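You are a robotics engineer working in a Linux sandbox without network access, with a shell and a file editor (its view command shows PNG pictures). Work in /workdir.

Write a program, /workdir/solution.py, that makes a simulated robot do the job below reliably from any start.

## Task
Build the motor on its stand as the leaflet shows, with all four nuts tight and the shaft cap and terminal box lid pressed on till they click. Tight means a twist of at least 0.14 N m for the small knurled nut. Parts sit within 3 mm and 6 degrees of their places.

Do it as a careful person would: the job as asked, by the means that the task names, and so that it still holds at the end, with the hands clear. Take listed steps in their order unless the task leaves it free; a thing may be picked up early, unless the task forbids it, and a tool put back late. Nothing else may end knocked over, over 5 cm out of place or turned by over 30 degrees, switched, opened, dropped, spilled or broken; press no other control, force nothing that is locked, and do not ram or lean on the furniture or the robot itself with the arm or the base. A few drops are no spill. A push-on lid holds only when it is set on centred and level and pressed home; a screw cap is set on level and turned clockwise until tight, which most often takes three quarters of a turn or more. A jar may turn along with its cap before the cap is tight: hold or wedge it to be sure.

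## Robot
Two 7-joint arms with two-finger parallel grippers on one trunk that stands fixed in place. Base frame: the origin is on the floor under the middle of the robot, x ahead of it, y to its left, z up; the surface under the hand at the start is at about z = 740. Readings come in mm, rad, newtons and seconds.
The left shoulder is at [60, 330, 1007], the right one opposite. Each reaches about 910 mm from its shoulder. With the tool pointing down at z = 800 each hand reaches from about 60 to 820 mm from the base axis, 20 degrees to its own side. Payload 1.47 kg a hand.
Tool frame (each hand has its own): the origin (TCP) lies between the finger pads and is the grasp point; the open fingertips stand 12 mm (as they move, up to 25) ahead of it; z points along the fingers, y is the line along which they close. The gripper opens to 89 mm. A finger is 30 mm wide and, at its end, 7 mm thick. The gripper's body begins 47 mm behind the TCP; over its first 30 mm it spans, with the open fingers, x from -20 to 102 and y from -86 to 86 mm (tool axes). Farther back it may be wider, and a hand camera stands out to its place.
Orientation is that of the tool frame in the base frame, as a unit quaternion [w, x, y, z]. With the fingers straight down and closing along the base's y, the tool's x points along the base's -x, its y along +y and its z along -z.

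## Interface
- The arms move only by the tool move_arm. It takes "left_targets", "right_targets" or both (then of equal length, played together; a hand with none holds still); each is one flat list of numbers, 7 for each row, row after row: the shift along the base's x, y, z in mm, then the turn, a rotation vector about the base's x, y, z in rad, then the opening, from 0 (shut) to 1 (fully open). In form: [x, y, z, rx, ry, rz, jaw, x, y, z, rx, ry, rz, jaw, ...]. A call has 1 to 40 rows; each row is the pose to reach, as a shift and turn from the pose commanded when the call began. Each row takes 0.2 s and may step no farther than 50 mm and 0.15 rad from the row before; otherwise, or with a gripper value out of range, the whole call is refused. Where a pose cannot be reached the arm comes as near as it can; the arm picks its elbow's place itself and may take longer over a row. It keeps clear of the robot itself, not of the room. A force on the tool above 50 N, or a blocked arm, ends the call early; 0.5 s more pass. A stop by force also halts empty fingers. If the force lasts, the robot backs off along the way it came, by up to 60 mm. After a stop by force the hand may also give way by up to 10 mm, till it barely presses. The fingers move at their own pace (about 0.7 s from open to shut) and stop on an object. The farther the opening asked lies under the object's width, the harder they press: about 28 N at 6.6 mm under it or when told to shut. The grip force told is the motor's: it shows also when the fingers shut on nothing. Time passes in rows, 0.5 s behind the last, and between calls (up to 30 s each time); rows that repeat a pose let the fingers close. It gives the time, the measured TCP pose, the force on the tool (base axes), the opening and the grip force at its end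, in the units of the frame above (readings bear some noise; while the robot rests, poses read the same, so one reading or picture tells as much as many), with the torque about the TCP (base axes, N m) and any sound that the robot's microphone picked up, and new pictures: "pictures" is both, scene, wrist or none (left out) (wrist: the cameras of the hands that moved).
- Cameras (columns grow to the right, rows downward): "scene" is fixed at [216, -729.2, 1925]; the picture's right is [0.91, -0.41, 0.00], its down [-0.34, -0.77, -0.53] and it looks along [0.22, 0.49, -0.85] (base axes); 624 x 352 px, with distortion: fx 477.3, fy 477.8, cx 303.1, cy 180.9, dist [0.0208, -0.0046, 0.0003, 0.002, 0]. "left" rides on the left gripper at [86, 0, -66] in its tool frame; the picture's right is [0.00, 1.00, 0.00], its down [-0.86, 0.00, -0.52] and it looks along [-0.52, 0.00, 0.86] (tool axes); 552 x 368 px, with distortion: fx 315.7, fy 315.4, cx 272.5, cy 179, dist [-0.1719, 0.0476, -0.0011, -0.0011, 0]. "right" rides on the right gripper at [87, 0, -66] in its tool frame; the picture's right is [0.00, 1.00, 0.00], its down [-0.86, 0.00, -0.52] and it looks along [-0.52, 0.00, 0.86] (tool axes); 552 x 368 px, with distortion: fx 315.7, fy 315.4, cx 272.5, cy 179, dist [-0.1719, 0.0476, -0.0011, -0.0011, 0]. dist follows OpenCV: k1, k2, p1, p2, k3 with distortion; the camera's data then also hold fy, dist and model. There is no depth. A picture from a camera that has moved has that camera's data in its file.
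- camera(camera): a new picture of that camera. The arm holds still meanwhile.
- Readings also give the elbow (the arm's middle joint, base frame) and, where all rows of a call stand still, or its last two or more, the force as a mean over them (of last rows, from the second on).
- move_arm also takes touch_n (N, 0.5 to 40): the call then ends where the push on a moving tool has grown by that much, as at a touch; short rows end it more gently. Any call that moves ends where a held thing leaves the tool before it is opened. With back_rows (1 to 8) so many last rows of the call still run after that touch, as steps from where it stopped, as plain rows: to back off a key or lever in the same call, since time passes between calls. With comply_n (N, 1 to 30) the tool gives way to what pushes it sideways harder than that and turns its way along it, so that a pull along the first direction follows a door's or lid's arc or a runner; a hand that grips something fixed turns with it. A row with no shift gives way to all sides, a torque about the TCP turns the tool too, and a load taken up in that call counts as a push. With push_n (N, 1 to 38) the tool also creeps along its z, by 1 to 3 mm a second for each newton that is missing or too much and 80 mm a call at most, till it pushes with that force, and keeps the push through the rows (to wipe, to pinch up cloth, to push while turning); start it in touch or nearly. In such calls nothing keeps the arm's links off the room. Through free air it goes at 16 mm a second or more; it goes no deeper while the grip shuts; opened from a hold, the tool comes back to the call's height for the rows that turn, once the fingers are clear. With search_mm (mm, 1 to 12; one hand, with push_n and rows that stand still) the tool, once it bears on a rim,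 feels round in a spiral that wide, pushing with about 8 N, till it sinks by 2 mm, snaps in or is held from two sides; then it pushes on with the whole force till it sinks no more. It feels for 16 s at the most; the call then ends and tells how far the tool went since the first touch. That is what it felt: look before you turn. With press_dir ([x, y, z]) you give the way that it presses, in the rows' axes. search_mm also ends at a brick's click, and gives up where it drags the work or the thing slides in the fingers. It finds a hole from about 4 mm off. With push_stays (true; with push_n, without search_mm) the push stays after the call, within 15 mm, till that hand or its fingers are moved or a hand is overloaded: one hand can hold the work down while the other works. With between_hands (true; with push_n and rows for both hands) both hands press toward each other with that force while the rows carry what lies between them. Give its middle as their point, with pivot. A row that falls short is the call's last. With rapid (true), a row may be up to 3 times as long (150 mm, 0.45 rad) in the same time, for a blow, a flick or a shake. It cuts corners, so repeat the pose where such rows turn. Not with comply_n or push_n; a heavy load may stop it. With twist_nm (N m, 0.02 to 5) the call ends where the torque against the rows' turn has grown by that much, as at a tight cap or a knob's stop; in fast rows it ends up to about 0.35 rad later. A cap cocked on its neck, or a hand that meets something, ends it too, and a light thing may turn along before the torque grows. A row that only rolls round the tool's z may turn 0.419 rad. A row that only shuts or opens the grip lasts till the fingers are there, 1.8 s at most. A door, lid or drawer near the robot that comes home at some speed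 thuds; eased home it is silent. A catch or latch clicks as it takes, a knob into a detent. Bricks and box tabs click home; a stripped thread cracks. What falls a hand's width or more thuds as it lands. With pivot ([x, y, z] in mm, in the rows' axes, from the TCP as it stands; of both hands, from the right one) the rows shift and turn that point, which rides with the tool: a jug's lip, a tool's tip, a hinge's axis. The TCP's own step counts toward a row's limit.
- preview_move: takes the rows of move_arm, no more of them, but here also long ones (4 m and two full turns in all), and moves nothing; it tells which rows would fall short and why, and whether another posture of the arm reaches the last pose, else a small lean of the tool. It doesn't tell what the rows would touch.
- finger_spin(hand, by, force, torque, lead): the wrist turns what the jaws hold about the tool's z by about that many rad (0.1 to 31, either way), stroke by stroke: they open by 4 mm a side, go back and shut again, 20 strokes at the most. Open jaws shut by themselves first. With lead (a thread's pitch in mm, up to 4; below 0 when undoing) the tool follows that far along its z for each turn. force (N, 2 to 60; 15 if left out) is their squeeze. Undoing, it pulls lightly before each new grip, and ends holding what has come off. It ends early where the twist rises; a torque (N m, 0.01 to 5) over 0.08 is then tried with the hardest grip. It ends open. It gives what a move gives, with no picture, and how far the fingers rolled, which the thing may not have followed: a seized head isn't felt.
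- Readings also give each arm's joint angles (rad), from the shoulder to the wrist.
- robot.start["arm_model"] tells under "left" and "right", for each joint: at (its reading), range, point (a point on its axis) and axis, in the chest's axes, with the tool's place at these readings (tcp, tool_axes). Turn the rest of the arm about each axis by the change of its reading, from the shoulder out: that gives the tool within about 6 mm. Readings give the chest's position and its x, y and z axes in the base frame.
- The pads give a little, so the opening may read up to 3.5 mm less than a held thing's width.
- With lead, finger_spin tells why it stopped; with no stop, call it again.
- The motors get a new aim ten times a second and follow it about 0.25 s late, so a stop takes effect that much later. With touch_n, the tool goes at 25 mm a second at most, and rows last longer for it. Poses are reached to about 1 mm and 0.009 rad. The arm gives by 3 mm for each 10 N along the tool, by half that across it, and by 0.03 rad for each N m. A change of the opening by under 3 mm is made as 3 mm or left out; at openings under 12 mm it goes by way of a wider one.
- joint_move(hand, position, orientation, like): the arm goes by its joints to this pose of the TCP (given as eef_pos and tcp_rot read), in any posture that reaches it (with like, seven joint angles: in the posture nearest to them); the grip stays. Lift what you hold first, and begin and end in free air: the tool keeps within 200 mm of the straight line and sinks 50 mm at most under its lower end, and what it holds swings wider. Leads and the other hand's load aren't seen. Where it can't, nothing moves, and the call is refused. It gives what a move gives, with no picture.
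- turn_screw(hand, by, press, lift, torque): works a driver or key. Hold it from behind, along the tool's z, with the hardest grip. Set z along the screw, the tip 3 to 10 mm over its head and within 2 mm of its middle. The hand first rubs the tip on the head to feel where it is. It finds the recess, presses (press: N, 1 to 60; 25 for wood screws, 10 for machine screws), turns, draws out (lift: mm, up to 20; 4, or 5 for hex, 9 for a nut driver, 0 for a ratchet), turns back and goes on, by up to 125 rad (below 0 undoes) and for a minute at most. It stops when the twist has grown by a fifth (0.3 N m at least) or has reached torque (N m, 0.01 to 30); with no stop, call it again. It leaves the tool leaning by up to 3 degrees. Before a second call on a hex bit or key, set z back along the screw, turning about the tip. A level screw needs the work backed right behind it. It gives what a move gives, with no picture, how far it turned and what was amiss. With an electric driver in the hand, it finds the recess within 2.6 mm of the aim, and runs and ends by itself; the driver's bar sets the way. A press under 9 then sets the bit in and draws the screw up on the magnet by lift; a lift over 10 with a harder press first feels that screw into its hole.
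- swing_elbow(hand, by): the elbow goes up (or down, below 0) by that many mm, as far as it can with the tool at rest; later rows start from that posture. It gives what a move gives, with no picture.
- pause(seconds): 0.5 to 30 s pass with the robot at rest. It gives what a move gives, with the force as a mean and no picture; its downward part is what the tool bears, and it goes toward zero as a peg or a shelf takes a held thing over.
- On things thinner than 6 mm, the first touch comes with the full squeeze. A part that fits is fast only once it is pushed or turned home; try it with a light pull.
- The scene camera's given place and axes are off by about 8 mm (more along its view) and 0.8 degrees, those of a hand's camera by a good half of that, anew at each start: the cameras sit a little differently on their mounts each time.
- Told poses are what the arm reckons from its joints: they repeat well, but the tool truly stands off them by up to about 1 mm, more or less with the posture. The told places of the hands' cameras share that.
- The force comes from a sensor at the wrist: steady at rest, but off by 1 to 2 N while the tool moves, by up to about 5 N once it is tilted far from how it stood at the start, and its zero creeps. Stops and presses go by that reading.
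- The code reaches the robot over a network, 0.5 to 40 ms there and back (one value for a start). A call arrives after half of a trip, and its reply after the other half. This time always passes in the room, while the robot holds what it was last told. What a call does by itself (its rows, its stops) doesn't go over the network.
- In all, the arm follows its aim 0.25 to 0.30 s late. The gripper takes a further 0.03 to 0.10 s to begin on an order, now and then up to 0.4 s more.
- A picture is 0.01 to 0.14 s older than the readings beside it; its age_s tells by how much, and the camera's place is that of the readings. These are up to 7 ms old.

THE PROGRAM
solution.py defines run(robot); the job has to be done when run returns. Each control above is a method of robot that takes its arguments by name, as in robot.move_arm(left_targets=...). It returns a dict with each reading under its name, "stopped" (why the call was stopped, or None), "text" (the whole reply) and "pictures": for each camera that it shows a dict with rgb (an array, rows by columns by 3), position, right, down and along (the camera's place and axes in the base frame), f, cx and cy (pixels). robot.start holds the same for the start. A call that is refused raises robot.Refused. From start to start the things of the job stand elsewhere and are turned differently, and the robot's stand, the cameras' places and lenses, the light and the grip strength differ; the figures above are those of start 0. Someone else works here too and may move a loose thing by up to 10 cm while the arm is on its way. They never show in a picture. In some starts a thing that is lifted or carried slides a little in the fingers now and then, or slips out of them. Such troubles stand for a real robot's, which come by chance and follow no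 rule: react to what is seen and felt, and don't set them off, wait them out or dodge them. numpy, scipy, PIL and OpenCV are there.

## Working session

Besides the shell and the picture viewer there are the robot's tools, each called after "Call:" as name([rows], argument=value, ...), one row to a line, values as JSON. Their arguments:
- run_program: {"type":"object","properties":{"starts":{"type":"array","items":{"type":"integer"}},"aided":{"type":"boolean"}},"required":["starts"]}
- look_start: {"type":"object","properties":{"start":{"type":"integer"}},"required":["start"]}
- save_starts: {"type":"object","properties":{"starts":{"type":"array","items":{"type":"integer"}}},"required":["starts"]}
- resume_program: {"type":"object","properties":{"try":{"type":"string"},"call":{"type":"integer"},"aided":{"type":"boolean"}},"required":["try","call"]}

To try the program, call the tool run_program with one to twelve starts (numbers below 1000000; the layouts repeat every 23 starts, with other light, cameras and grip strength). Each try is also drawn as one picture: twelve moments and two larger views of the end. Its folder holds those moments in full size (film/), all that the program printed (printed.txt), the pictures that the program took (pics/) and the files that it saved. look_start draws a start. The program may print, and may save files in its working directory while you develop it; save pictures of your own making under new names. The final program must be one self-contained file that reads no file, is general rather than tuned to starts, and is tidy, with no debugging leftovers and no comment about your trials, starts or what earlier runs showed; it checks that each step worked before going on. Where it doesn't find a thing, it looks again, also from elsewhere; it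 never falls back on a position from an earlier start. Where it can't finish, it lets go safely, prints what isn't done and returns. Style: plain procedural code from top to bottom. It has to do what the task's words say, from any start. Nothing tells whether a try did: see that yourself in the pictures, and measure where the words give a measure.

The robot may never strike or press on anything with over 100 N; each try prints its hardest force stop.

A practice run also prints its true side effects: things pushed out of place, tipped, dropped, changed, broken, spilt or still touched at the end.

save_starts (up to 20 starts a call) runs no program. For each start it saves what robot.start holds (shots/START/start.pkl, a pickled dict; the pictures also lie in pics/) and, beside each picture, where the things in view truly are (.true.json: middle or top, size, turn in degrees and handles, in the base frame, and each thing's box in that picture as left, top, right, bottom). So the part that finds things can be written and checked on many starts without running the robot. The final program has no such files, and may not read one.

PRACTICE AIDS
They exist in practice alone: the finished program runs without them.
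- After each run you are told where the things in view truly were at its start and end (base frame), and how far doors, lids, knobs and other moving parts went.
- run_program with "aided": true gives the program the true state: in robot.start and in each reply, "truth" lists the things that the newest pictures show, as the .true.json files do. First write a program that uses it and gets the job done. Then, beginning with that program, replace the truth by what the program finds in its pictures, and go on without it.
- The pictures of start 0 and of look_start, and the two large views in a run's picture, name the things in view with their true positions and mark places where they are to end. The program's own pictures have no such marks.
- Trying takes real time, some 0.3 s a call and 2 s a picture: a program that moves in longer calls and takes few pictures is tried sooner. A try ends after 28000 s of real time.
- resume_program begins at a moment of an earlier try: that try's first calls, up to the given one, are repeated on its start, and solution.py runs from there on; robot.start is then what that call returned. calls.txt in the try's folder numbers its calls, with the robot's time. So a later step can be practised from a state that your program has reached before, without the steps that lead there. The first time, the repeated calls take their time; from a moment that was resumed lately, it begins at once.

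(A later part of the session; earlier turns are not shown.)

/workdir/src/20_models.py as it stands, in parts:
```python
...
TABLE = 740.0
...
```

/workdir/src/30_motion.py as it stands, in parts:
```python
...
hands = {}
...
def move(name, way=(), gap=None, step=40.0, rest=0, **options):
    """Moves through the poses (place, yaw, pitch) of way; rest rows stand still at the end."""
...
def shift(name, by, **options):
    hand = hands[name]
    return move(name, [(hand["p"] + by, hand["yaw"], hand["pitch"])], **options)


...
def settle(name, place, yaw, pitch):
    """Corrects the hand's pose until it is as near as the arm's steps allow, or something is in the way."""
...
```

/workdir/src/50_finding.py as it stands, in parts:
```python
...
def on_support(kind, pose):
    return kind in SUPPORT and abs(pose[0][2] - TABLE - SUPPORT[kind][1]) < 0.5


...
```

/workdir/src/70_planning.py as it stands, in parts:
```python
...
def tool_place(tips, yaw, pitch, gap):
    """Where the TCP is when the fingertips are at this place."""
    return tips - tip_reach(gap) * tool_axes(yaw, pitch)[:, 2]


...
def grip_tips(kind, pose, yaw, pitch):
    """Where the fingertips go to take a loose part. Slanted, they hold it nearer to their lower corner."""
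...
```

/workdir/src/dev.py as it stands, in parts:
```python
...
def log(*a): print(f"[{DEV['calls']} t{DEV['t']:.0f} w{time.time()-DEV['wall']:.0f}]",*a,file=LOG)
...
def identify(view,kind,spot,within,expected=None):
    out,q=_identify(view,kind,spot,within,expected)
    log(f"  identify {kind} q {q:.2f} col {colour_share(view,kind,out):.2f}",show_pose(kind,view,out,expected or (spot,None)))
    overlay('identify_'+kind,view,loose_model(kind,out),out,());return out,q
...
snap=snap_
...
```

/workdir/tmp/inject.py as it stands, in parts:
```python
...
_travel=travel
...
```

```bash
cd /workdir/src; cat 70_planning.py; cat 90_job.py dev.py; cat ../tmp/inject.py
```

```text
# ---------------------------------------------------------------- choosing a hand and its pose

RELAY_COST = 60.0
# The hand slants this far each way with its fingertips on the table: a quarter turn in all.
LEANED_BACK, LEANED_OVER = 30, -60


@lru_cache(maxsize=None)
def hand_points(gap):
    """Points in layers through the fingers, the gripper's body with its camera, and the wrist."""
    side = gap / 2 + 42
    solids = finger_model(gap) + [box(-24, 24, -side, side, 0, -47), box(20, 104, -48, 48, 0, -47)]
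    solids += [box(88, 112, -30, 30, 0, -75)]
    solids += [box(-x, x, -y, y, 0, z) for z in (-80, -120, -170, -220) for x, y in ((46, 24), (24, 56))]
    return np.vstack([grid(*[np.linspace(a, b, int((b - a) / 12) + 2) for a, b in (size[0:2], size[2:4])], size[5:])
                      for _, _, size in solids])


def obstacles(things):
    """Two maps of the heights to stay above: with a narrow berth, and with a wide one."""
    heights = np.maximum(state["others"], heights_of(things, 2))
    return [ndimage.maximum_filter(heights + extra * (heights > 0), size) for size, extra in ((3, 4), (9, 12))]


def crowding(points, maps):
    """How deep points lie in the obstacles."""
    heights = np.maximum(points[:, 2] - TABLE, 0)
    narrow, wide = (np.clip(cells_at(plan, points) - heights, 0, 20).sum() for plan in maps)
    return 12 * np.sqrt(narrow) + np.sqrt(wide)


def carrying_way(name, place):
    """Places along a way that keeps a carried part over the bare table as far as it can, and how bad a fall
    would be at each."""
    hand, cells = hands[name], state["cells"]
    risk = 1.0 + 10 * ((apart(cells, shoulder(name)) > 700) | (SIDE[name] * cells[..., 1] < -240))
    for area, weight, fade in ((heights_of(built_things(), 0) > 0, 7, 15), (pockets(22), 7, 15),
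                               (heights_of(loose_things(), 0) > 0, 2, 15), (~state["bare"], 8, 30)):
        room = ndimage.distance_transform_edt(~area) * CELL - half_height(hand["kind"], 90)
        risk += weight * np.exp(-np.maximum(room, 0) / fade)
    stops = plan_points((hand["p"] + place) / 2, abs(hand["p"] - place)[:2] / 2 + 170, 36.0).reshape(-1, 3)
    stops = np.vstack([hand["p"], place, stops])
    cost = sum(cells_at(risk, stops[:, None] * t + stops * (1 - t)) for t in np.linspace(0.025, 0.975, 20)) / 20
    cost = cost * apart(stops[:, None], stops) + 30 * (1 - np.eye(len(stops)))
    corners = stops[[0, *np.unravel_index((cost[0][:, None] + cost + cost[1]).argmin(), cost.shape), 1]]
    places = resample(corners, np.r_[0, np.cumsum(apart(corners[1:], corners[:-1]) + 1e-6)], 200)
    return places, cells_at(risk, places)


def carrying_heights(name, poses):
    """How high the TCP has to be, at each pose of a way, for the hand and its part to pass over everything."""
    hand = hands[name]
    rim = outline(with_all_edges(MODEL[hand["kind"]]), (1e3, 0, 0))[0]
    points = np.vstack([hand_points(round(hand["gap"])), rim @ hand["held"][1].T + hand["held"][0]])
    built = ndimage.maximum_filter(heights_of(built_things(), 2), 5) + 6
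    plan = np.maximum(np.maximum(obstacles(loose_things())[1], built), 26) + TABLE + 8
    heights = []
    for pose in poses:
        turned = points @ tool_axes(*pose[3:]).T
        heights.append((cells_at(plan, turned + pose[:3]) - turned[:, 2]).max())
    heights[0], heights[-1] = max(heights[0], poses[0][2]), max(heights[-1], poses[-1][2])
    return heights


def tool_place(tips, yaw, pitch, gap):
    """Where the TCP is when the fingertips are at this place."""
    return tips - tip_reach(gap) * tool_axes(yaw, pitch)[:, 2]


def awkward(name, tips, yaw, pitch, gap, lift, maps):
    """How bad it is to go down to this pose from lift above it."""
    place = tool_place(tips, yaw, pitch, gap)
    points = hand_points(gap) @ tool_axes(yaw, pitch).T + place
    wrist = place - 247 * tool_axes(yaw, pitch)[:, 2]
    cramped = max(0, 230 - apart(wrist, shoulder(name))) + max(0, 240 - wrist[0]) if abs(pitch) > 20 else 0
    return 8 * strain(name, place + (0, 0, lift), yaw, pitch) + crowding(points, maps) + cramped


def turning(name, place, yaw):
    """A small cost for turning the wrist from where it is."""
    hand = hands[name]
    return abs(yaw - bearing(name, place) - hand["yaw"] + bearing(name, hand["p"])) / 30


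def way_in(name, step, pitch, maps):
    """How awkward it is for this hand to set the step's part in, and its best yaw for that."""
    part = PARTS[step.kind]
    low = step.seat + 6 * (step.kind == "nut")
    tips = placed_at(step, low + part.tips)[0]
    yaws = [wrist_yaw(name, tips, heading(state["stand"][1][:, 0]) + yaw) for yaw in step.yaws]
    yaws = yaws or [bearing(name, tips) + 184 * SIDE[name] + STROKE / 2]
    return min((awkward(name, tips, yaw, pitch, part.width + 7, step.hover - low, maps) + turning(name, tips, yaw), yaw)
               for yaw in yaws)


def open_gap(kind):
    return min(PARTS[kind].width + 10, FULL_GAP)


def grip_tips(kind, pose, yaw, pitch):
    """Where the fingertips go to take a loose part. Slanted, they hold it nearer to their lower corner."""
    size, axes = PARTS[kind], tool_axes(yaw, pitch)
    tips = pose[0] + (pose[1][:, 2] * size.waist + 5 * axes[:, 2] if tilt_of(pose) else (0, 0, size.tips))
    if on_support(kind, pose):
        return tips
    slope = abs(axes[2, 0])
    lowest = spot_under(kind, pose)[2] + 15 * slope + (-1.5 if kind == "washer" else 0.8)
    if slope > 0.05:
        tips = tips + axes[:, 0] * np.sign(axes[2, 0]) * np.clip((lowest - tips[2]) / slope, 0, 9)
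    return np.r_[tips[:2], max(tips[2], lowest)]


def grips_for(kind, pose):
    """The yaws and pitches that suit a part, each with the cost of its slant. A fallen part is taken
    so slanted that a quarter turn of the hand rights it, or else straight, to be laid elsewhere first."""
    if tilt_of(pose) == 180:
        return [(yaw, pitch, 100 * (pitch == 0)) for yaw in ANY for pitch in (LEANED_OVER, LEANED_BACK, 0)]
    if tilt_of(pose) == 90:
        top = heading(pose[1][:, 2])
        grips = [(top, LEANED_OVER, 0), (top + 180, LEANED_BACK, 30)]
        return grips if kind == "rotor" else grips + [(top, 0, 100), (top + 180, 0, 100)]
    yaws = QUARTERS if kind in SQUARE else ANY
    if kind == "washer" and on_support(kind, pose):
        yaws = 80, 90, 100, 260, 270, 280
    return [(heading(pose[1][:, 0]) + yaw, pitch, 1.5 * abs(pitch)) for yaw in yaws for pitch in range(-20, 21, 5)]


def grasp_cost(name, kind, pose, yaw, pitch, maps):
    tips = grip_tips(kind, pose, yaw, pitch)
    distance = np.linalg.norm(tips - shoulder(name))
    return awkward(name, tips, yaw, pitch, open_gap(kind), 55, maps) + turning(name, tips, yaw) + distance / 50


def plan_grasp(part, step):
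    """The hand, yaw and pitch to take a part with, and whether that hand can set it in so."""
    kind, pose = part["kind"], part["pose"]
    at_stand, at_part = obstacles(loose_things(part)), obstacles(loose_things(part) + built_things())
    relay = {"rotor": np.inf, "washer": 5 * RELAY_COST}.get(kind, RELAY_COST)
    relay += min(way_in(name, step, 0, at_stand)[0] for name in hands)
    options = []
    for name in hands:
        setting = {}
        for yaw, pitch, slant in grips_for(kind, pose):
            level = pitch + 90 * np.sign(-pitch) if tilt_of(pose) else pitch
            if level not in setting:
                fits = abs(level) <= PARTS[kind].pitch and (kind == "rotor" or not tilt_of(pose))
                setting[level] = way_in(name, step, level, at_stand)[0] if fits else np.inf
            yaw = wrist_yaw(name, pose[0], yaw)
            missed = sum(abs(wrap(yaw - a, 180)) < 25 and abs(pitch - b) < 25 for a, b in part["missed"])
            cost = grasp_cost(name, kind, pose, yaw, pitch, at_part) + slant + 50 * missed ** 2 + min(setting[level], relay)
            options.append((cost, name, yaw, pitch, setting[level] <= relay))
    return min(options)[1:]


def free_spots(name, step, maps):
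    """(cost, spot) for spots on the table that this hand reaches, and the hand that is to set the part in."""
    at_stand = obstacles(loose_things())
    setter = min(hands, key=lambda other: way_in(other, step, 0, at_stand)[0] - 20 * (other == name))
    cells = state["cells"]
    room = ndimage.distance_transform_edt((maps[0] == 0) & state["bare"]) * CELL - PARTS[step.kind].radius
    cost = 400 / np.clip(room, 0.1, 70) + apart(cells, hands[name]["p"]) / 150
    for other in (name, setter):
        cost += np.maximum(abs(apart(cells, shoulder(other)) - 490) - 170, 0)
        cost += np.maximum(-SIDE[other] * cells[..., 1] - 220, 0)
    return [(-score, spot) for score, spot in peaks_of(-cost, cells, -np.inf, 15)[:6]]


def plan_set_down(name, step, pitch):
    """The pose in which to put the held part aside, so that it can be taken again, and the hand's yaw for that."""
    kind, held = step.kind, hands[name]["held"]
    maps = obstacles(loose_things() + built_things())
    if kind == "rotor":
        spots = [(0, pose[0]) for model, pose in state["supports"] if model is MODEL["rotor holder"]][-1:]
    else:
        spots = free_spots(name, step, maps)
    options = []
    for cost, spot in spots:
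        for yaw in (wrist_yaw(name, spot, yaw) for yaw in ANY):
            axes = tool_axes(yaw, pitch)
            tilt = tilt_of((spot, axes @ held[1]))
            pose = resting(kind, spot, tilt, heading((axes @ held[1])[:, 2 if tilt == 90 else 0]))
            tips = pose[0] - axes @ held[0] + tip_reach(PARTS[kind].width) * axes[:, 2]
            total = cost + awkward(name, tips, yaw, pitch, open_gap(kind), 55, maps) + turning(name, spot, yaw)
            if tilt == 90:
                total += min(grasp_cost(name, kind, pose, wrist_yaw(name, spot, a), b, maps) + slant
                             for a, b, slant in grips_for(kind, pose)[:2])
            options.append((total, yaw, pose))
    _, yaw, pose = min(options, key=lambda option: option[0])
    return pose, yaw


# ---------------------------------------------------------------- the job

def free_hands(step):
    """After something went wrong: puts a held part aside, and draws empty fingers up and out."""
    for name, hand in hands.items():
        if hand["held"]:
            set_down(name, step)
        elif hand["p"][2] < TABLE + OVERHEAD - 20:
            open_fingers(name)
            rise(name, 50)


def follow_up(step):
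    """Sees to a part that has left a hand, on purpose or not. True if it sits fast in its place."""
    name, place = state["released"]
    pose, seated = find_in_place(name, step) if apart(place, placed_at(step)[0]) < 10 else (None, False)
    if seated and (state["fast"] or step.kind not in FASTENED):
        return True
    state["fast"] = False
    if pose and step.kind == "nut":
        yaw = way_in(name, step, 0, obstacles(loose_things()))[1] - STROKE
        travel(name, tool_place(placed_at(step, 145)[0], yaw, 0, 30), yaw, 0, 30)
        screw_down(name, step)
        open_fingers(name)
        return False
    state["released"] = None
    if pose:
        note_part(step.kind, (pose[0], rz(heading(pose[1][:, 0]))))
    else:
        look_near(step.kind, place)
    return False


def bring(step):
    """Takes the step's part to its place, or else to where it can be taken better."""
    part, name, yaw, pitch, direct = approach(step)
    grasp(name, part, yaw, pitch)
    if direct:
        set_in(name, step)
    else:
        set_down(name, step)


def do_step(step):
    state.update(released=None, fast=False)
    troubles, pending = [], False
    for _ in range(24):
        try:
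            if pending:
                free_hands(step)
            pending = False
            if not state["released"]:
                bring(step)
            elif follow_up(step):
                return
        except Trouble as trouble:
            troubles.append(trouble)
            pending = True
            if len(troubles) > 8 or str(troubles).count("wasn't found") > 1:
                raise
    raise Trouble("the %s didn't get into its place" % step.kind)


def begin(robot):
    state.clear()
    state.update(robot=robot, done=0, parts=[], supports=[], fast=False)
    for name in ("right", "left"):
        hands[name] = dict(offset=np.zeros(3), aim=tool_axes(0, 0), yaw=0.0, pitch=0.0, jaw=1.0, held=None,
                           mount=upright(0, 0, 0))
    read(robot.start)
    for name in hands:
        unwind(name)
    survey()
    draw_stand_near()


def run(robot):
    try:
        begin(robot)
        for step in STEPS[state["done"]:]:
            do_step(step)
            state["done"] += 1
    except (Trouble, robot.Refused) as trouble:
        print("Not done: %s (%s)." % (", ".join(step.kind for step in STEPS[state["done"]:]), trouble))
        with suppress(Trouble, robot.Refused):
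            free_hands(STEPS[state["done"]])
    for name in hands:
        with suppress(Trouble, robot.Refused):
            park(name)


# ---- development hooks
import pickle, os, sys, time, glob, traceback
np.set_printoptions(suppress=True, precision=1, linewidth=200)
cv2.setNumThreads(1)
DEV=dict(calls=0,truth=[],t=0.,wall=time.time(),n=0)
NAMES={'motor flange stand':'stand','preload washer':'washer','ball bearing':'bearing','fan motor stator':'stator','cage rotor':'rotor','brass spacer':'spacer','rear end shield':'shield','shaft seal':'seal','cooling fan':'fan','run capacitor':'capacitor','small knurled nut':'nut','terminal box lid':'lid','shaft cap':'cap'}
LOG=open('log.txt','w',buffering=1);os.makedirs('dbg',exist_ok=True)
def log(*a): print(f"[{DEV['calls']} t{DEV['t']:.0f} w{time.time()-DEV['wall']:.0f}]",*a,file=LOG)
def who(depth=2):
    f=sys._getframe(depth);out=[]
    while f and len(out)<2:
        n=f.f_code.co_name
        if n not in('call','move','shift','g','w','<listcomp>','<genexpr>','fit_','snap','snap_'): out.append(n)
        f=f.f_back
    return '<'.join(out)
def extra(r):
    return ' | '.join(l for l in r['text'].split('\n') if not any(k in l for k in('_eef_pos','_tcp_rot','_joint angles','_elbow','chest','_force:','_ft_torque','_finger_gap','joints allow','time_s','mean force')))[:260]
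class Wrap:
    def __init__(s, robot): s.r=robot; s.start=robot.start; s.Refused=robot.Refused
    def __getattr__(s, k):
        f=getattr(s.r,k)
        def g(**kw):
            try: r=f(**kw)
            except Exception as e: log('REFUSED',k,who(1),e);raise
            DEV['calls']+=1;DEV['t']=r.get('time_s',DEV['t'])
            if r.get('truth'): DEV['truth']=r['truth']
            if k!='camera':
                n=kw.get('hand') or ('left' if 'left_targets' in kw else 'right');p=np.array(r[n+'_eef_pos']);gap=r[n+'_finger_gap']
                read(r);log(n[0].upper(),who(1),k if k!='move_arm' else len(kw[n+'_targets'])//7,'p',p,f"tip {p[2]-TABLE-tip_reach(gap):.1f} yaw {hands[n]['yaw']:.0f}/{hands[n]['pitch']:.0f} gap {gap} {r[n+'_gripper_force']:.0f}N F",np.array(r[n+'_force']),'T',r[n+'_ft_torque'],'j1,7',np.array(r[n+'_joint angles'])[[0,6]],extra(r))
            return r
        return g
def overlay(tag,view,model,pose,others):
    u=edges_in(view,model,pose,others)[1];sc=2
    im=cv2.resize(view['rgb'][:,:,::-1],None,fx=sc,fy=sc,interpolation=cv2.INTER_CUBIC)
    for q in u: cv2.circle(im,tuple(int(t) for t in ((q+.5)*sc-.5)*16),7,(0,255,255),-1,cv2.LINE_AA,4)
    DEV['n']+=1;cv2.imwrite(f"dbg/{DEV['calls']:04d}_{tag}_{DEV['n']}.jpg",im[::-1,::-1])
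def kind_of(model): return next((k for k,m in MODEL.items() if m[0] is model[0]),'?')
def truth_near(kind,p):
    T=[t for t in DEV['truth'] if NAMES.get(t['name'])==kind]
    if not T: return ''
    t=min(T,key=lambda t:np.linalg.norm((t['centre']-p)[:2]))
    return f"TRUE-est {(t['centre']-p)[:2]} z {t['foot_top_z'][0]-TABLE:.0f} tilt {t['tilt']} yaw {t['yaw']}"
def show_pose(kind,v,out,pose):
    off=np.array([2.1,0,0])*(kind=='stand')
    return f"mv {(out[0]-pose[0])@v['tool'][1]} z {out[0][2]-TABLE:.1f} lean {lean_of(out[1]):.1f} yaw {heading(out[1][:,0]):.1f} at {out[0][:2]} "+truth_near(kind,(middle_of(kind,out) if kind in PARTS else out[0])+out[1]@off)
_fit=fit
def fit_(views,model,pose,spread,others=(),*a,**k):
    out,share=_fit(views,model,pose,spread,others,*a,**k);w=who(1);kind=kind_of(model)
    if 'slide_to_fit' not in w:
        v=views[0]
        log(f"  fit {w} {kind} q {share:.2f} n {len(edges_in(v,model,out,others)[0])}",show_pose(kind,v,out,pose))
        if 'follow_stand' not in w: overlay(w.split('<')[0]+'_'+kind,v,model,out,others)
    return out,share
fit=fit_
_identify=identify
def identify(view,kind,spot,within,expected=None):
    out,q=_identify(view,kind,spot,within,expected)
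    log(f"  identify {kind} q {q:.2f} col {colour_share(view,kind,out):.2f}",show_pose(kind,view,out,expected or (spot,None)))
    overlay('identify_'+kind,view,loose_model(kind,out),out,());return out,q
_snap=snap
def snap_(name):
    v=_snap(name);h=hands[name]
    pickle.dump(dict(view={k:x for k,x in v.items() if k not in('rgb','image')},png=cv2.imencode('.png',v['rgb'])[1],hand=h,truth=DEV['truth'],who=who(1),
        state={k:state.get(k) for k in('stand','done','parts','supports','fast','released')}),open(f"dbg/{DEV['calls']:04d}.pkl",'wb'))
    return v
snap=snap_
def traced(fn,show):
    def w(*a,**k):
        try: out=fn(*a,**k)
        except Trouble as e: log('!!',fn.__name__,'TROUBLE',e);raise
        log('**',fn.__name__,show(out,*a));return out
    return w
plan_grasp=traced(plan_grasp,lambda o,p,s:f"{p['kind']} {p['pose'][0]} -> {o[0]} {o[1]:.0f} {o[2]} {o[3]}")
plan_set_down=traced(plan_set_down,lambda o,*a:f"{o[0][0]} tilt {tilt_of(o[0])} yaw {o[1]:.0f}")
calibrate=traced(calibrate,lambda o,n,*a:f"{n} {o[0][0]} {heading(o[0][1][:,0]):.1f} q {o[1]:.2f} {hands[n]['mount'][0]}")
find_stand=traced(find_stand,lambda o,*a:round(o[0],2))
add_parts=traced(add_parts,lambda o,*a:' '.join(f"{p['kind']}{p['pose'][0][:2].round()}" for p in state['parts'])+' MISSING '+str([k for k in PARTS if missing(k)]))
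find_in_place=traced(find_in_place,lambda o,n,s:f"{s.kind} {o[0] and round(o[0][0][2]-TABLE,1)} {o[1]} fast {state['fast']}")
measure_hold=traced(measure_hold,lambda o,n,v:f"held {hands[n]['held'][0]} level {level_pitch(n):.1f}")
stray_spots=traced(stray_spots,lambda o,v,k,*a:f"{k} {[list(np.round(q)) for q in o[:5]]}")
lower=traced(lower,lambda o,n,z,f:f"{hands[n]['kind']} foot {o:.1f}")
start_thread=traced(start_thread,lambda o,n,s:f"{o} foot {foot_height(n):.1f}")
for _n in 'approach grasp set_in set_down free_hands follow_up look_near look_everywhere'.split(): globals()[_n]=traced(globals()[_n],lambda *a:'')
START=int(os.getcwd().split('_start')[-1])
if os.path.exists('/workdir/tmp/inject.py'): exec(open('/workdir/tmp/inject.py').read())
_tamp=tamp
def tamp(name,step):
    snap(name);log('** before tamp',truth_near(step.kind,placed_at(step)[0]));_tamp(name,step)
find_stand_again=traced(find_stand_again,lambda *a:state['stand'][0])
_do_step=do_step
def do_step(step):
    pickle.dump(dict(hands=hands,state={k:v for k,v in state.items() if k!='robot'},calls=DEV['calls']),open(f"ck_{DEV['t']:.1f}.pkl",'wb'))
    if state['done']>=DEV.get('stop',99): raise SystemError('stop')
    log('=== STEP',state['done'],step.kind);_do_step(step)
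_begin=begin
def begin(robot):
    if robot.start['time_s']<1: return _begin(robot)
    start=os.getcwd().split('_start')[-1]
    d=pickle.load(open(sorted(glob.glob(f"/workdir/runs/*_start{start}/ck_{robot.start['time_s']:.1f}.pkl"))[0],'rb'))
    hands.update(d['hands']);state.update(d['state'],robot=robot);DEV.update(calls=d['calls'],t=robot.start['time_s']);read(robot.start)
_run=run
def run(robot):
    try: _run(Wrap(robot))
    except SystemError: pass
    except Exception: log(traceback.format_exc());print('CRASH',traceback.format_exc()[-200:])
    log('END',state.get('done'))
DROPS={200:[('rotor',0.35),('lid',0.5),('seal',0.8)],
       201:[('washer',0.4),('stator',0.4),('capacitor',0.5)],
       202:[('shield',0.5),('fan',0.4),('seal',.4)],
       203:[('spacer',.5),('rotor',0.0),('cap',0.8)],
       204:[('washer',.8),('rotor',0.7),('capacitor',0.8),('fan',0.8)],
       205:[('stator',.75),('shield',0.8),('lid',0.8),('spacer',0.8)]}.get(START,[])
_travel=travel
def travel(name,place,yaw,pitch,gap=None,within=8.):
    h=hands[name]
    if h['held'] and any(k==h['kind'] for k,f in DROPS):
        k,f=next(d for d in DROPS if d[0]==h['kind']);DROPS.remove((k,f))
        R=route(name,place,yaw,pitch,25.)
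        if R: move(name,R[:int(len(R)*f)+1],step=28)
        jaw=h['jaw'];log('INJECT TROUBLE drop',k)
        move(name,gap=min(h['gap']+10,88.8),rest=2)
        check_hold(name,move(name,gap=jaw*FULL_GAP,rest=2))
    return _travel(name,place,yaw,pitch,gap,within)
```

```bash
cd /workdir/src; cat 80_handling.py
```

```text
# ---------------------------------------------------------------- taking the parts

def approach(step):
    """Brings a hand over the step's part, and looks until the part lies where the hand expects it."""
    kind = step.kind
    for _ in range(7):
        if not any(part["kind"] == kind for part in state["parts"]):
            look_everywhere(kind)
        parts = [part for part in state["parts"] if part["kind"] == kind]
        if not parts:
            break
        part = min(parts, key=lambda part: apart(part["pose"][0], placed_at(step)[0]) * (1 + len(part["missed"])))
        if not parts[-1]["missed"] and parts[-1].get("put aside"):
            part = parts[-1]
        name, yaw, pitch, direct = plan_grasp(part, step)
        make_room(name)
        gap, spot = open_gap(kind) if kind == "stator" else 60, spot_under(kind, part["pose"])
        above = np.r_[grip_tips(kind, part["pose"], yaw, pitch)[:2], spot[2] + height_of(part) + 32 + abs(pitch) / 4]
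        part["missed"].append((yaw, pitch))
        travel(name, within_reach(name, tool_place(above, yaw, pitch, gap), yaw, pitch), yaw, pitch, gap)
        part["missed"].pop()
        pose, quality = identify(snap(name), kind, spot, 12, part["pose"])
        if quality < 0.2:
            forget_part(part)
            look_near(kind, spot)
            continue
        off, turned = np.linalg.norm(pose[0] - part["pose"][0]), np.degrees(turn_vector(pose[1] @ part["pose"][1].T))
        part["pose"] = pose
        if off < 5 and np.linalg.norm(turned) < 8:
            return part, name, yaw + turned[2], pitch, direct
    raise Trouble("the %s wasn't found" % kind)


def height_of(part):
    return 2 * half_height(part["kind"], tilt_of(part["pose"]))


def grasp(name, part, yaw, pitch):
    """Goes down round a loose part by touch, grips it and lifts it."""
    hand, kind, pose = hands[name], part["kind"], part["pose"]
    size, spot = PARTS[kind], spot_under(kind, pose)
    tips = grip_tips(kind, pose, yaw, pitch)
    place = tool_place(tips, yaw, pitch, size.width)
    move(name, gap=open_gap(kind))
    settle(name, place + (0, 0, spot[2] + height_of(part) + 10 + abs(pitch) / 4 - tips[2]), yaw, pitch)
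    if not move(name, [(place, yaw, pitch)], touch_n=6)["stopped"] and hand["p"][2] > place[2] + 1:
        move(name, [(place, yaw, pitch)], touch_n=6)
    part["missed"].append((yaw, pitch))
    if hand["p"][2] > place[2] + 3:
        rise(name, 40)
        look_near(kind, spot)
        raise Trouble("the fingers met something beside the %s" % kind)
    move(name, gap=size.width - size.squeeze, rest=2)
    if not -4 < hand["gap"] - size.width < 2.2:
        raise Trouble("the fingers didn't get hold of the %s" % kind)
    place, axes = compose(invert((hand["p"], hand["R"])), pose)
    hand.update(held=(place * (1, 0, 1), axes), kind=kind)
    forget_part(part)
    if on_support(kind, pose):
        state["supports"].append((MODEL[SUPPORT[kind][0]], pose))
    rise(name, 55 if kind == "rotor" else 25)


def level_pitch(name):
    """The pitch at which the held part is upright."""
    up = hands[name]["held"][1][:, 2]
    return np.degrees(np.arctan2(-up[0], -up[2]))


def place_for(name, foot, yaw, pitch):
    """Where the TCP is when the held part's foot is at this place."""
    return foot - tool_axes(yaw, pitch) @ hands[name]["held"][0]


def foot_height(name):
    return held_pose(name)[0][2] - TABLE


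def lower(name, z, push):
    """Lowers the held part toward z till it meets something, allowing for the arm's give. Gives its foot's height."""
    check_hold(name, shift(name, (0, 0, z - 4 - 0.8 * push - foot_height(name)), touch_n=push, step=4))
    return foot_height(name)


def open_fingers(name):
    move(name, gap=hands[name]["gap"] + 8, rest=2)


def set_down(name, step):
    """Puts the held part aside, to be taken again: upright if the hand can slant so far, else on its side."""
    level = level_pitch(name)
    pitches = [level + turned for turned in (0, -90, 90, -180, 180)]
    pitch = next(pitch for pitch in pitches if LEANED_OVER - 3 < pitch < LEANED_BACK + 3)
    pose, yaw = plan_set_down(name, step, pitch)
    above, z = 55 if step.kind == "rotor" else 30, pose[0][2] - TABLE
    travel(name, place_for(name, pose[0] + (0, 0, above), yaw, pitch), yaw, pitch)
    settle(name, place_for(name, pose[0] + (0, 0, above - 4), yaw, pitch), yaw, pitch)
    if lower(name, z - 5, 4) > z + 24:
        raise Trouble("the %s can't be put down" % step.kind)
    open_fingers(name)
    hands[name]["held"] = None
    note_part(step.kind, pose)
    state["parts"][-1]["put aside"] = True
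    rise(name, above + 10)


# ---------------------------------------------------------------- setting the parts in

def measure_hold(name, view):
    """Finds the part in the fingers anew: where it was gripped, or else slid down and swung round."""
    hand = hands[name]
    kind, level = hand["kind"], rz(hand["yaw"])
    model, pivot, square, long = MODEL[kind], PARTS[kind].tips + 3, kind in SQUARE, kind == "rotor"
    expected = compose(view["tool"], hand["held"])
    pose, share = fit([view], model, expected, (0.1 if long else 0.7, 0.3, 0.1, 0, 0, square), (), level, pivot)
    swings = np.arange(-45, 46) if long else np.arange(-24, 25, 12)
    slid = search(view, model, expected, grid([0], [0], np.arange(-15, 5, 0.5), [0], swings, [0]), level, pivot)
    slid, slid_share = fit([view], model, slid, (0.2, 0.3, 1, 0, 0.5, square), (), level, pivot)
    swung = not long and lean_of(expected[1].T @ slid[1]) > 6
    if slid_share > max(share + 0.2 - 0.06 * apart(pose[0], expected[0]), 0.55 * swung):
        pose = slid
    hand["held"] = compose(invert(view["tool"]), pose)
    if swung and pose is slid:
        raise Trouble("the %s has swung round in the fingers" % kind)


def follow_stand(view, others):
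    """Fits the stand's pose anew, for this hand and posture. Gives the share of its edges that were found."""
    steps = np.arange(-4, 4.1)
    crept = search(view, MODEL["stand"], state["stand"], grid(steps, steps, [0], [0], [0], steps / 2), others=others)
    (stand, share), (crept, crept_share) = (fit([view], MODEL["stand"], pose, (1, 1, 0, 0, 0, 0.5), others)
                                            for pose in (state["stand"], crept))
    state["stand"] = crept if crept_share > share + 0.08 else stand
    return max(share, crept_share)


def find_stand_again(name):
    """Looks from high up for a stand that has been moved."""
    for turned in (30, 150):
        view, old = look_at(name, state["stand"][0] + (0, 0, 55), 400, turned, -12), state["stand"]
        for size, angle, blur in ((110, 32, 2.5), (12, 6, 1.0)):
            steps = np.linspace(-size, size, 45)
            moves = grid(steps, steps, [0], [0], [0], np.linspace(-angle, angle, 11))
            state["stand"] = search(view, MODEL["stand"], state["stand"], moves, others=motor(), blur=blur)
        if follow_stand(view, motor()) > 0.4:
            return
        state["stand"] = old
    raise Trouble("the stand wasn't found")


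def line_up(name, step):
    """Brings the held part over its place, looks at both, and lines them up."""
    hand = hands[name]
    for _ in range(4):
        pitch = level_pitch(name)
        yaw = way_in(name, step, pitch, obstacles(loose_things()))[1]
        travel(name, place_for(name, placed_at(step, step.hover + 3)[0], yaw, pitch), yaw, pitch)
        view = snap(name)
        measure_hold(name, view)
        if follow_stand(view, motor() + [(MODEL[step.kind], held_pose(name))]) < 0.31:
            find_stand_again(name)
        elif abs(level_pitch(name) - pitch) < 6:
            break
    else:
        raise Trouble("the %s can't be lined up" % step.kind)
    if step.kind in SQUARE:
        yaw = hand["yaw"] + wrap(heading(state["stand"][1][:, 0]) - heading(held_pose(name)[1][:, 0]), 90)
    if step.kind == "rotor":
        pitch = level_pitch(name)
    settle(name, place_for(name, placed_at(step, step.hover - 4)[0], yaw, pitch), yaw, pitch)


def feel_in(name, step, sidestep):
    """Lowers the held part by touch. Where it meets a rim, tries again sidestep mm to each side."""
    hand = hands[name]
    middle = hand["p"]
    for angle in range(0, 420 if sidestep else 1, 60):
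        if angle:
            rise(name, 5)
            aside = np.r_[middle[:2], hand["p"][2]] + rz(angle) @ (sidestep, 0, 0)
            settle(name, aside, hand["yaw"], hand["pitch"])
        if lower(name, step.seat, step.push) < step.caught or state["fast"]:
            return True
    return False


def press_home(name, step):
    """Pushes a part that is in the rest of its way, as hard as the grip allows."""
    if step.kind in FASTENED:
        for push in (12, 20):
            if not state["fast"]:
                lower(name, step.seat, push)
    elif foot_height(name) > step.seat + 2:
        lower(name, step.seat, 2 * step.push)


def start_thread(name, step):
    """Gives the nut its first turn under a light push. True if it then holds against a pull."""
    check_hold(name, roll(name, -STROKE, push_n=4))
    start = foot_height(name)
    reply = shift(name, (0, 0, 8), touch_n=6, step=1)
    check_hold(name, reply)
    return bool(reply["stopped"]) and foot_height(name) < min(start + 2.5, step.caught + 1.5)


def screw_down(name, step):
    """Runs the nut down its stud stroke by stroke, and tightens it."""
    hand, width = hands[name], PARTS["nut"].width
    for stroke in range(11):
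        roll(name, STROKE, before=width + 8.5)
        if stroke == 0:
            settle(name, tool_place(placed_at(step, 123.5)[0], 0, 0, width), hand["yaw"], 0)
        if roll(name, -STROKE, before=width - 3.6, twist_nm=0.08)["stopped"]:
            break
    for torque in (0.22, 0.22, 0.18):
        if "torque" in (call("finger_spin", hand=name, by=6.0, lead=1.0, torque=torque)["stopped"] or ""):
            state["fast"] = True
            break
    hand["jaw"] = hand["gap"] / FULL_GAP


def tamp(name, step):
    """Presses a part that was let go above its seat down with the fingertips, till it lies flush or clicks."""
    hand, fastened = hands[name], step.kind in FASTENED
    gap, yaw, pitch = 4 if fastened else 14, hand["yaw"], hand["pitch"]
    top = np.r_[state["released"][1][:2], TABLE + step.seat + PARTS[step.kind].height]
    flush = tool_place(top, yaw, pitch, gap)
    for push in (8, 16, 30):
        move(name, [(flush + (0, 0, 14), yaw, pitch)], step=15)
        move(name, gap=gap)
        move(name, [(flush - (0, 0, 4 + 0.8 * push), yaw, pitch)], touch_n=push, step=4)
        if state["fast"] if fastened else hand["p"][2] < flush[2] + 1.5:
            break
    rise(name, 12)
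    move(name, gap=open_gap(step.kind))


def set_in(name, step):
    """Lowers the held part into its place, makes it fast and lets go of it."""
    for sidestep in (0, 0, 1.6, 3.0):
        line_up(name, step)
        if feel_in(name, step, sidestep) and (step.kind != "nut" or start_thread(name, step)):
            break
        rise(name, step.hover - foot_height(name))
    else:
        raise Trouble("the %s doesn't go in" % step.kind)
    if step.kind == "nut":
        release(name)
        screw_down(name, step)
        open_fingers(name)
        return
    press_home(name, step)
    loose = not state["fast"] if step.kind in FASTENED else step.kind == "bearing" and foot_height(name) > step.seat + 2
    release(name)
    open_fingers(name)
    if loose:
        tamp(name, step)


def find_in_place(name, step):
    """Looks at the step's place from above. Gives the part's pose there, if any, and whether that is its seat."""
    hand, part, model = hands[name], PARTS[step.kind], MODEL[step.kind]
    tips = placed_at(step, max(step.hover + part.tips, step.seat + part.height + 25))[0]
    yaw, pitch = hand["yaw"], hand["pitch"]
    travel(name, within_reach(name, tool_place(tips, yaw, pitch, hand["gap"]), yaw, pitch), yaw, pitch, within=np.inf)
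    view, goal, others, square = snap(name), placed_at(step), built_things(), step.kind in SQUARE
    follow_stand(view, motor() + [(model, goal)])
    goal = placed_at(step)
    share = fit([view], model, goal, (0.5, 0.5, 0.3, 0, 0, 2 * square), others)[1]
    aside = np.arange(-6, 7, 1.5) if step.hover < 100 else [0]
    pose = search(view, model, goal, grid(aside, aside, np.arange(2, step.hover - step.seat - 9, 0.7), [0], [0], [0]),
                  others=others)
    pose, high_share = fit([view], model, pose, (0.3, 0.3, 2, 3, 3, 2 * square), others)
    if high_share > max(share + 0.15, 0.72 if step.kind == "washer" else 0.4) and pose[0][2] > goal[0][2] + 3:
        return pose, False
    return (goal, True) if share > 0.25 or step.kind == "washer" else (None, False)


def out_of_reach():
    """By how much the farthest place that needs an upright hand lies beyond both arms' reach."""
    places = [placed_at(step, step.hover + PARTS[step.kind].tips + 28)[0] for step in STEPS if not PARTS[step.kind].pitch]
    return max(min(stretch(name, place, 0, 0) for name in hands) for place in places) - REACH


def slide_stand(name, way):
    """Takes the empty stand by its bearing seat, with one finger behind it, and slides it along way."""
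    hand, stand = hands[name], state["stand"]
    across = heading(way) + wrap(heading(stand[1][:, 0]) - heading(way), 90)
    yaw = min((wrist_yaw(name, stand[0], across + side) for side in (90, -90)),
              key=lambda yaw: strain(name, stand[0], yaw, 0) + turning(name, stand[0], yaw))
    make_room(name)
    travel(name, tool_place(stand[0] + (0, 0, 100), yaw, 0, 40), yaw, 0, 46)
    if follow_stand(snap(name), ()) < 0.4:
        return
    settle(name, tool_place(state["stand"][0] + (0, 0, 72), yaw, 0, 40), yaw, 0)
    if not shift(name, (0, 0, -21), touch_n=8)["stopped"]:
        move(name, gap=25, rest=2)
        start = hand["p"]
        shift(name, way, touch_n=38, step=4)
        state["stand"] = state["stand"][0] + (hand["p"] - start) * (1, 1, 0), state["stand"][1]
        move(name, gap=46, rest=2)
    rise(name, 50)


def draw_stand_near():
    """Where the far studs are out of reach, slides the stand toward an arm, by 4 cm at the most."""
    home, free = state["stand"][0], obstacles(loose_things())[0]
    name = min(hands, key=lambda name: apart(home, shoulder(name)))
    inward = unit((shoulder(name) - home) * (1, 1, 0))
    for _ in range(3):
        (place, axes), beyond = state["stand"], out_of_reach()
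        if beyond < 3:
            break
        base = grid(np.linspace(-100, 100, 41), np.linspace(-65, 65, 27), [0]) @ axes.T + place
        ways = [home + length * rz(angle) @ inward - place for length, angle in grid(range(6, 41, 2), range(-30, 31, 10))]
        slide_stand(name, min(ways, key=lambda way: 10 * abs(beyond + 10 - way @ inward)
                              + crowding(base + way, [free, 0 * free])))
        if follow_stand(snap(name), ()) < 0.45:
            find_stand_again(name)
```

```bash
cd /workdir; cat tmp/mk.sh; cat tmp/lg.py; python3 tmp/lg.py 022 201 35 140 'grasp|INJECT|identify|plan_grasp' | cut -c1-220 | head -80
```

```text
#!/bin/bash
cd /workdir/src; cat "$@" > /workdir/solution.py; python3 -m py_compile /workdir/solution.py
import sys,re,glob
run,start,a,b=sys.argv[1],sys.argv[2],int(sys.argv[3]),int(sys.argv[4])
flt=sys.argv[5] if len(sys.argv)>5 else None
for l in open(glob.glob(f'/workdir/runs/{run}_start{start}')[0]+'/log.txt'):
    m=re.match(r'\[(\d+) t\d+ w\d+\]',l)
    if not m:
        print(l.rstrip()[:200]);continue
    if not a<=int(m.group(1))<=b: continue
    if flt and not re.search(flt,l): continue
    l=m.group(1)+l[m.end():].rstrip()
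    l=re.sub(r' T \[.*?\] j1,7 \[.*?\]','',l); l=re.sub(r'\s+',' ',l).replace('[ ','[').replace(' ]',']')
    l=l.replace('the force on the tool changed by as much as was asked','TOUCH').replace('moved(tool)','mv').replace('intool col','col').replace('<do_step','')
    l=re.sub(r'; the commanded pose now li.*','',l);l=re.sub(r'stopped in row (\d+) \(\w+ hand\):',r'@\1',l)
    if 'add_parts' in l: l=l.split()[0]+' add_parts MISSING'+l.split('MISSING')[1]
    print(l[:210])
35 ** plan_grasp washer [448. 145.2 758.] -> left 15 0 True
37 identify washer q 0.86 col 1.00 mv [-0.2 0.8 0.] z 18.0 lean 0.0 yaw 115.5 at [448. 146.] TRUE-est [-1. -0.] z 18 tilt 0 yaw -65.0
38 L grasp<bring 1 p [448. 145.3 812.6] tip 48.6 yaw 15/0 gap 38.9 0N F [-0.3 -0.6 0.5]
39 L settle<grasp 2 p [447.3 145.7 793.9] tip 29.9 yaw 16/0 gap 38.9 0N F [-0.1 -0.5 0.2]
40 L grasp<bring 1 p [447.2 145.6 779.4] tip 15.4 yaw 16/0 gap 38.9 0N F [-0.2 -0.4 0.6]
41 L grasp<bring 2 p [447.1 145.5 780.2] tip 15.5 yaw 16/0 gap 28.7 28N F [0. -0.2 0.6]
42 L rise<grasp 3 p [447. 146.1 804.6] tip 39.9 yaw 16/0 gap 28.7 28N F [0. -0.2 0.1]
42 ** grasp
43 INJECT TROUBLE drop washer
53 identify washer q 0.19 col 0.53 mv [-19.3 11.8 -3.5] z 0.0 lean 0.0 yaw 0.0 at [591.9 146.4] TRUE-est [-82.9 -44.4] z 0 tilt 0 yaw -71.0
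55 identify washer q 0.18 col 0.99 mv [-14.3 -15.6 -2.6] z 0.0 lean 0.0 yaw 0.0 at [581.8 5.7] TRUE-est [-72.8 96.3] z 0 tilt 0 yaw -71.0
57 identify washer q 0.95 col 1.00 mv [-0.1 0.9 -0.] z 0.0 lean 0.0 yaw 0.0 at [508.9 101.9] TRUE-est [0.1 0.1] z 0 tilt 0 yaw -71.0
57 ** plan_grasp washer [508.9 101.9 740.] -> left 90 0 True
59 identify washer q 0.79 col 1.00 mv [-0.7 -0.2 -0.] z 0.0 lean 0.0 yaw 0.0 at [509.2 102.6] TRUE-est [-0.2 -0.6] z 0 tilt 0 yaw -71.0
60 L grasp<bring 1 p [507.8 102.1 794.9] tip 30.8 yaw 90/0 gap 38.3 0N F [-0.3 -0.5 0.6]
61 L settle<grasp 2 p [509.2 102. 776.8] tip 12.7 yaw 90/0 gap 38.3 0N F [-0.4 -0.5 0.4]
62 L settle<grasp 2 p [508.5 101.9 777.] tip 12.9 yaw 90/0 gap 38.3 0N F [-0.4 -0.5 0.4]
63 L grasp<bring 1 p [508.3 101.9 764.5] tip 0.4 yaw 90/0 gap 38.3 0N F [-0.5 -0.2 1.2] @1 TOUCH
64 L grasp<bring 2 p [509.8 101.3 767.2] tip 2.3 yaw 90/0 gap 13.2 0N F [0.6 0.2 5.1]
64 !! grasp TROUBLE the fingers didn't get hold of the washer
66 ** plan_grasp washer [509.2 102.6 740.] -> right -45 0 True
69 identify washer q 0.71 col 1.00 mv [0.7 -2.5 0.] z 0.0 lean 0.0 yaw 0.0 at [506.9 101.3] TRUE-est [-0.9 0.7] z 0 tilt 0 yaw -72.0
70 R grasp<bring 1 p [508.7 102.9 795.] tip 31.0 yaw -45/0 gap 38.9 0N F [0. -0.2 -0.1]
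71 R settle<grasp 2 p [506.9 100.8 776.1] tip 12.1 yaw -45/0 gap 38.9 0N F [0.1 0.1 -0.1]
72 R grasp<bring 1 p [507.3 101. 764.3] tip 0.3 yaw -45/0 gap 39.3 0N F [-1.4 -1.6 4.2]
73 R grasp<bring 1 p [507.3 101. 764.3] tip 0.3 yaw -45/0 gap 39.3 1N F [-1.1 -2. 6.3]
74 R grasp<bring 2 p [507.8 101.7 767.1] tip 2.2 yaw -45/0 gap 13.2 2N F [-3.2 -4.1 13.]
74 !! grasp TROUBLE the fingers didn't get hold of the washer
76 ** plan_grasp washer [506.9 101.3 740.] -> left 60 0 True
79 identify washer q 0.76 col 1.00 mv [-0.9 0.6 -0.] z 0.0 lean 0.0 yaw 0.0 at [506.9 102.3] TRUE-est [-0.9 -0.3] z 0 tilt 0 yaw -72.0
80 L grasp<bring 1 p [505.9 101.5 795.2] tip 31.1 yaw 60/0 gap 38.3 0N F [-0.4 -0.2 0.6]
81 L settle<grasp 2 p [506.6 102.2 776.2] tip 12.1 yaw 60/0 gap 38.3 0N F [-0.4 -0.3 0.4]
82 L grasp<bring 1 p [506.6 102. 764.2] tip 0.1 yaw 60/0 gap 38.3 0N F [-1. 0.8 2.6]
83 L grasp<bring 1 p [506.6 102. 764.2] tip 0.1 yaw 60/0 gap 38.3 0N F [-1.5 0.8 5.]
84 L grasp<bring 2 p [508.1 101. 767.1] tip 2.1 yaw 60/0 gap 13.9 0N F [-0.6 0.1 8.6]
84 !! grasp TROUBLE the fingers didn't get hold of the washer
86 ** plan_grasp washer [506.9 102.3 740.] -> right -15 0 True
89 identify washer q 0.69 col 1.00 mv [1.5 -0.4 -0.] z 0.0 lean 0.0 yaw 0.0 at [505.3 102.4] TRUE-est [-1.3 0.6] z 0 tilt 0 yaw -74.0
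90 R grasp<bring 1 p [505.8 101.3 793.7] tip 29.7 yaw -15/0 gap 38.9 0N F [-0.2 -0.2 0.]
91 R settle<grasp 2 p [504.8 103.5 775.5] tip 11.5 yaw -15/0 gap 38.9 0N F [0.1 -0.1 0.1]
92 R settle<grasp 2 p [505. 102.2 776.6] tip 12.6 yaw -15/0 gap 38.9 0N F [0. -0.3 -0.1]
93 R grasp<bring 1 p [505.2 102.4 764.4] tip 0.4 yaw -15/0 gap 38.9 0N F [-1.1 -1.3 3.5]
94 R grasp<bring 1 p [505.2 102.6 764.3] tip 0.3 yaw -15/0 gap 39.3 1N F [-1.6 -2. 5.1]
95 R grasp<bring 2 p [506.2 104.4 767.] tip 2.0 yaw -15/0 gap 13.9 0N F [-1. -0.6 8.]
95 !! grasp TROUBLE the fingers didn't get hold of the washer
97 ** plan_grasp washer [505.3 102.4 740.] -> left 105 0 True
100 identify washer q 0.54 col 1.00 mv [2.9 1.3 0.] z 0.0 lean 0.0 yaw 0.0 at [504.7 99.2] TRUE-est [-0.7 0.8] z 0 tilt 0 yaw -77.0
101 L grasp<bring 1 p [505.1 102.7 795.4] tip 31.4 yaw 105/0 gap 39.3 0N F [-0.2 -0.2 0.5]
102 L settle<grasp 2 p [504.1 98.6 777.1] tip 13.1 yaw 105/0 gap 39.3 0N F [-0.1 -0.4 0.3]
103 L settle<grasp 2 p [503.8 100. 777.4] tip 13.4 yaw 105/0 gap 39.3 0N F [-0.1 -0.2 0.4]
104 L settle<grasp 2 p [504.1 98.7 777.5] tip 13.5 yaw 105/0 gap 39.3 0N F [-0.4 -0.2 0.6]
105 L settle<grasp 2 p [504. 99.8 777.5] tip 13.5 yaw 105/0 gap 39.3 0N F [-0.1 -0.2 0.5]
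106 L grasp<bring 1 p [504. 99.7 764.2] tip 0.2 yaw 105/0 gap 39.3 0N F [-1.2 0.4 2.8]
107 L grasp<bring 2 p [504.4 99.4 767.1] tip 2.2 yaw 105/0 gap 13.2 0N F [-1.1 0. 8.1]
107 !! grasp TROUBLE the fingers didn't get hold of the washer
109 ** plan_grasp washer [504.7 99.2 740.] -> left 30 5 True
111 identify washer q 0.68 col 1.00 mv [0.5 1.4 -0.] z 0.0 lean 0.0 yaw 0.0 at [503.6 100.1] TRUE-est [-0.6 -0.1] z 0 tilt 0 yaw -76.0
112 L grasp<bring 1 p [509.9 102.1 795.8] tip 31.7 yaw 30/5 gap 38.3 0N F [-0.3 -0.1 0.5]
113 L settle<grasp 2 p [509. 103.6 778.] tip 13.9 yaw 30/5 gap 38.3 0N F [0. -0.3 0.7]
114 L grasp<bring 1 p [508.9 103.3 765.4] tip 1.3 yaw 30/5 gap 38.3 0N F [-0.9 0.3 3.1]
115 L grasp<bring 2 p [510.1 103.1 768.1] tip 3.1 yaw 30/5 gap 13.9 1N F [-1.7 1.5 8.9]
115 !! grasp TROUBLE the fingers didn't get hold of the washer
117 ** plan_grasp washer [503.6 100.1 740.] -> right -45 0 True
120 identify washer q 0.71 col 1.00 mv [-0.4 -0.5 0.] z 0.0 lean 0.0 yaw 0.0 at [503.5 99.4] TRUE-est [-0.5 0.6] z 0 tilt 0 yaw -76.0
121 R grasp<bring 1 p [502.9 99.7 793.4] tip 29.4 yaw -45/0 gap 39.3 0N F [0. 0. 0.2]
122 R settle<grasp 2 p [502.9 99.7 776.3] tip 12.3 yaw -45/0 gap 39.3 0N F [0.1 -0.3 -0.2]
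123 R grasp<bring 1 p [503.1 100.1 764.3] tip 0.3 yaw -45/0 gap 39.3 0N F [-0.8 -0.9 3.1]
124 R grasp<bring 1 p [503.2 100.1 764.3] tip 0.3 yaw -45/0 gap 39.3 0N F [-1.7 -0.5 4.8]
125 R grasp<bring 2 p [504.3 100.5 767.2] tip 2.2 yaw -45/0 gap 13.9 0N F [-0.3 0.3 8.7]
125 !! grasp TROUBLE the fingers didn't get hold of the washer
127 ** plan_grasp washer [503.5 99.4 740.] -> left 30 5 True
130 identify washer q 0.71 col 1.00 mv [-0.9 0.5 0.1] z 0.0 lean 0.0 yaw 0.0 at [504. 100.3] TRUE-est [-1. -0.3] z 0 tilt 0 yaw -76.0
131 L grasp<bring 1 p [509.9 102.6 796.6] tip 32.5 yaw 30/5 gap 38.3 0N F [-0.2 -0.5 0.3]
132 L settle<grasp 2 p [510. 103.7 777.3] tip 13.2 yaw 30/5 gap 38.3 0N F [-0.3 -0.5 0.3]
133 L settle<grasp 2 p [509. 103.5 778.6] tip 14.5 yaw 30/5 gap 38.3 0N F [-0.2 -0.7 0.3]
134 L grasp<bring 1 p [509.2 103.7 765.6] tip 1.5 yaw 30/5 gap 38.3 0N F [-0.1 -0.6 0.8] @1 TOUCH
135 L grasp<bring 2 p [509.3 103.7 766.1] tip 1.3 yaw 30/5 gap 27.7 28N F [0.1 -1. 2.4]
136 L rise<grasp 3 p [509.2 103.9 790.4] tip 25.6 yaw 30/5 gap 27.7 28N F [-0.2 -0.4 0.]
136 ** grasp
```

```bash
cd /workdir; cp tmp/inject.py tmp/inject_drops.py; cat >> tmp/inject.py <<'EOF'

_grasp=grasp
def grasp(name,part,yaw,pitch):
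    if part['kind']!='washer' or on_support('washer',part['pose']): return _grasp(name,part,yaw,pitch)
    hand=hands[name];W=28.8
    for rep in range(3):
      for tag,pt,opening,touch,back,squeeze in (('A',0,10,6,0,3),('B',0,6,2,0,3),('C',0,10,4,1,15),('D',0,6,2,0,15),('E',10,6,2,0,3),('F',10,10,6,0,15),('G',0,6,4,1,3),('H',10,6,4,1,3)):
        y=yaw+20*rep
        above=np.r_[part['pose'][0][:2],TABLE+36]
        _travel(name,tool_place(above,y,pt,60),y,pt,60)
        part['pose']=identify(snap(name),'washer',part['pose'][0],12,part['pose'])[0]
        tips=grip_tips('washer',part['pose'],y,pt);place=tool_place(tips,y,pt,W)
        move(name,gap=W+opening)
        settle(name,place+(0,0,10),y,pt)
        move(name,[(place-(0,0,2),y,pt)],touch_n=touch,step=4)
        if back: shift(name,(0,0,back),rest=1)
        f=hand['force'][2];z=hand['p'][2]
        move(name,gap=W-squeeze,rest=2)
        g1=hand['gap']
        r=shift(name,(0,0,8),rest=1)
        g2=hand['gap'];gf=r[name+'_gripper_force']
        log('EXP',tag,rep,f'pre F {f:.1f} z {z-TABLE:.1f} gap {g1} -> {g2} {gf:.0f}N')
        shift(name,(0,0,-7),rest=1)
        move(name,gap=W+10,rest=2)
        shift(name,(0,0,20))
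    raise SystemError('stop')
EOF
cd src; ../tmp/mk.sh [0-9]*.py dev.py
```

```text
(no output)
```

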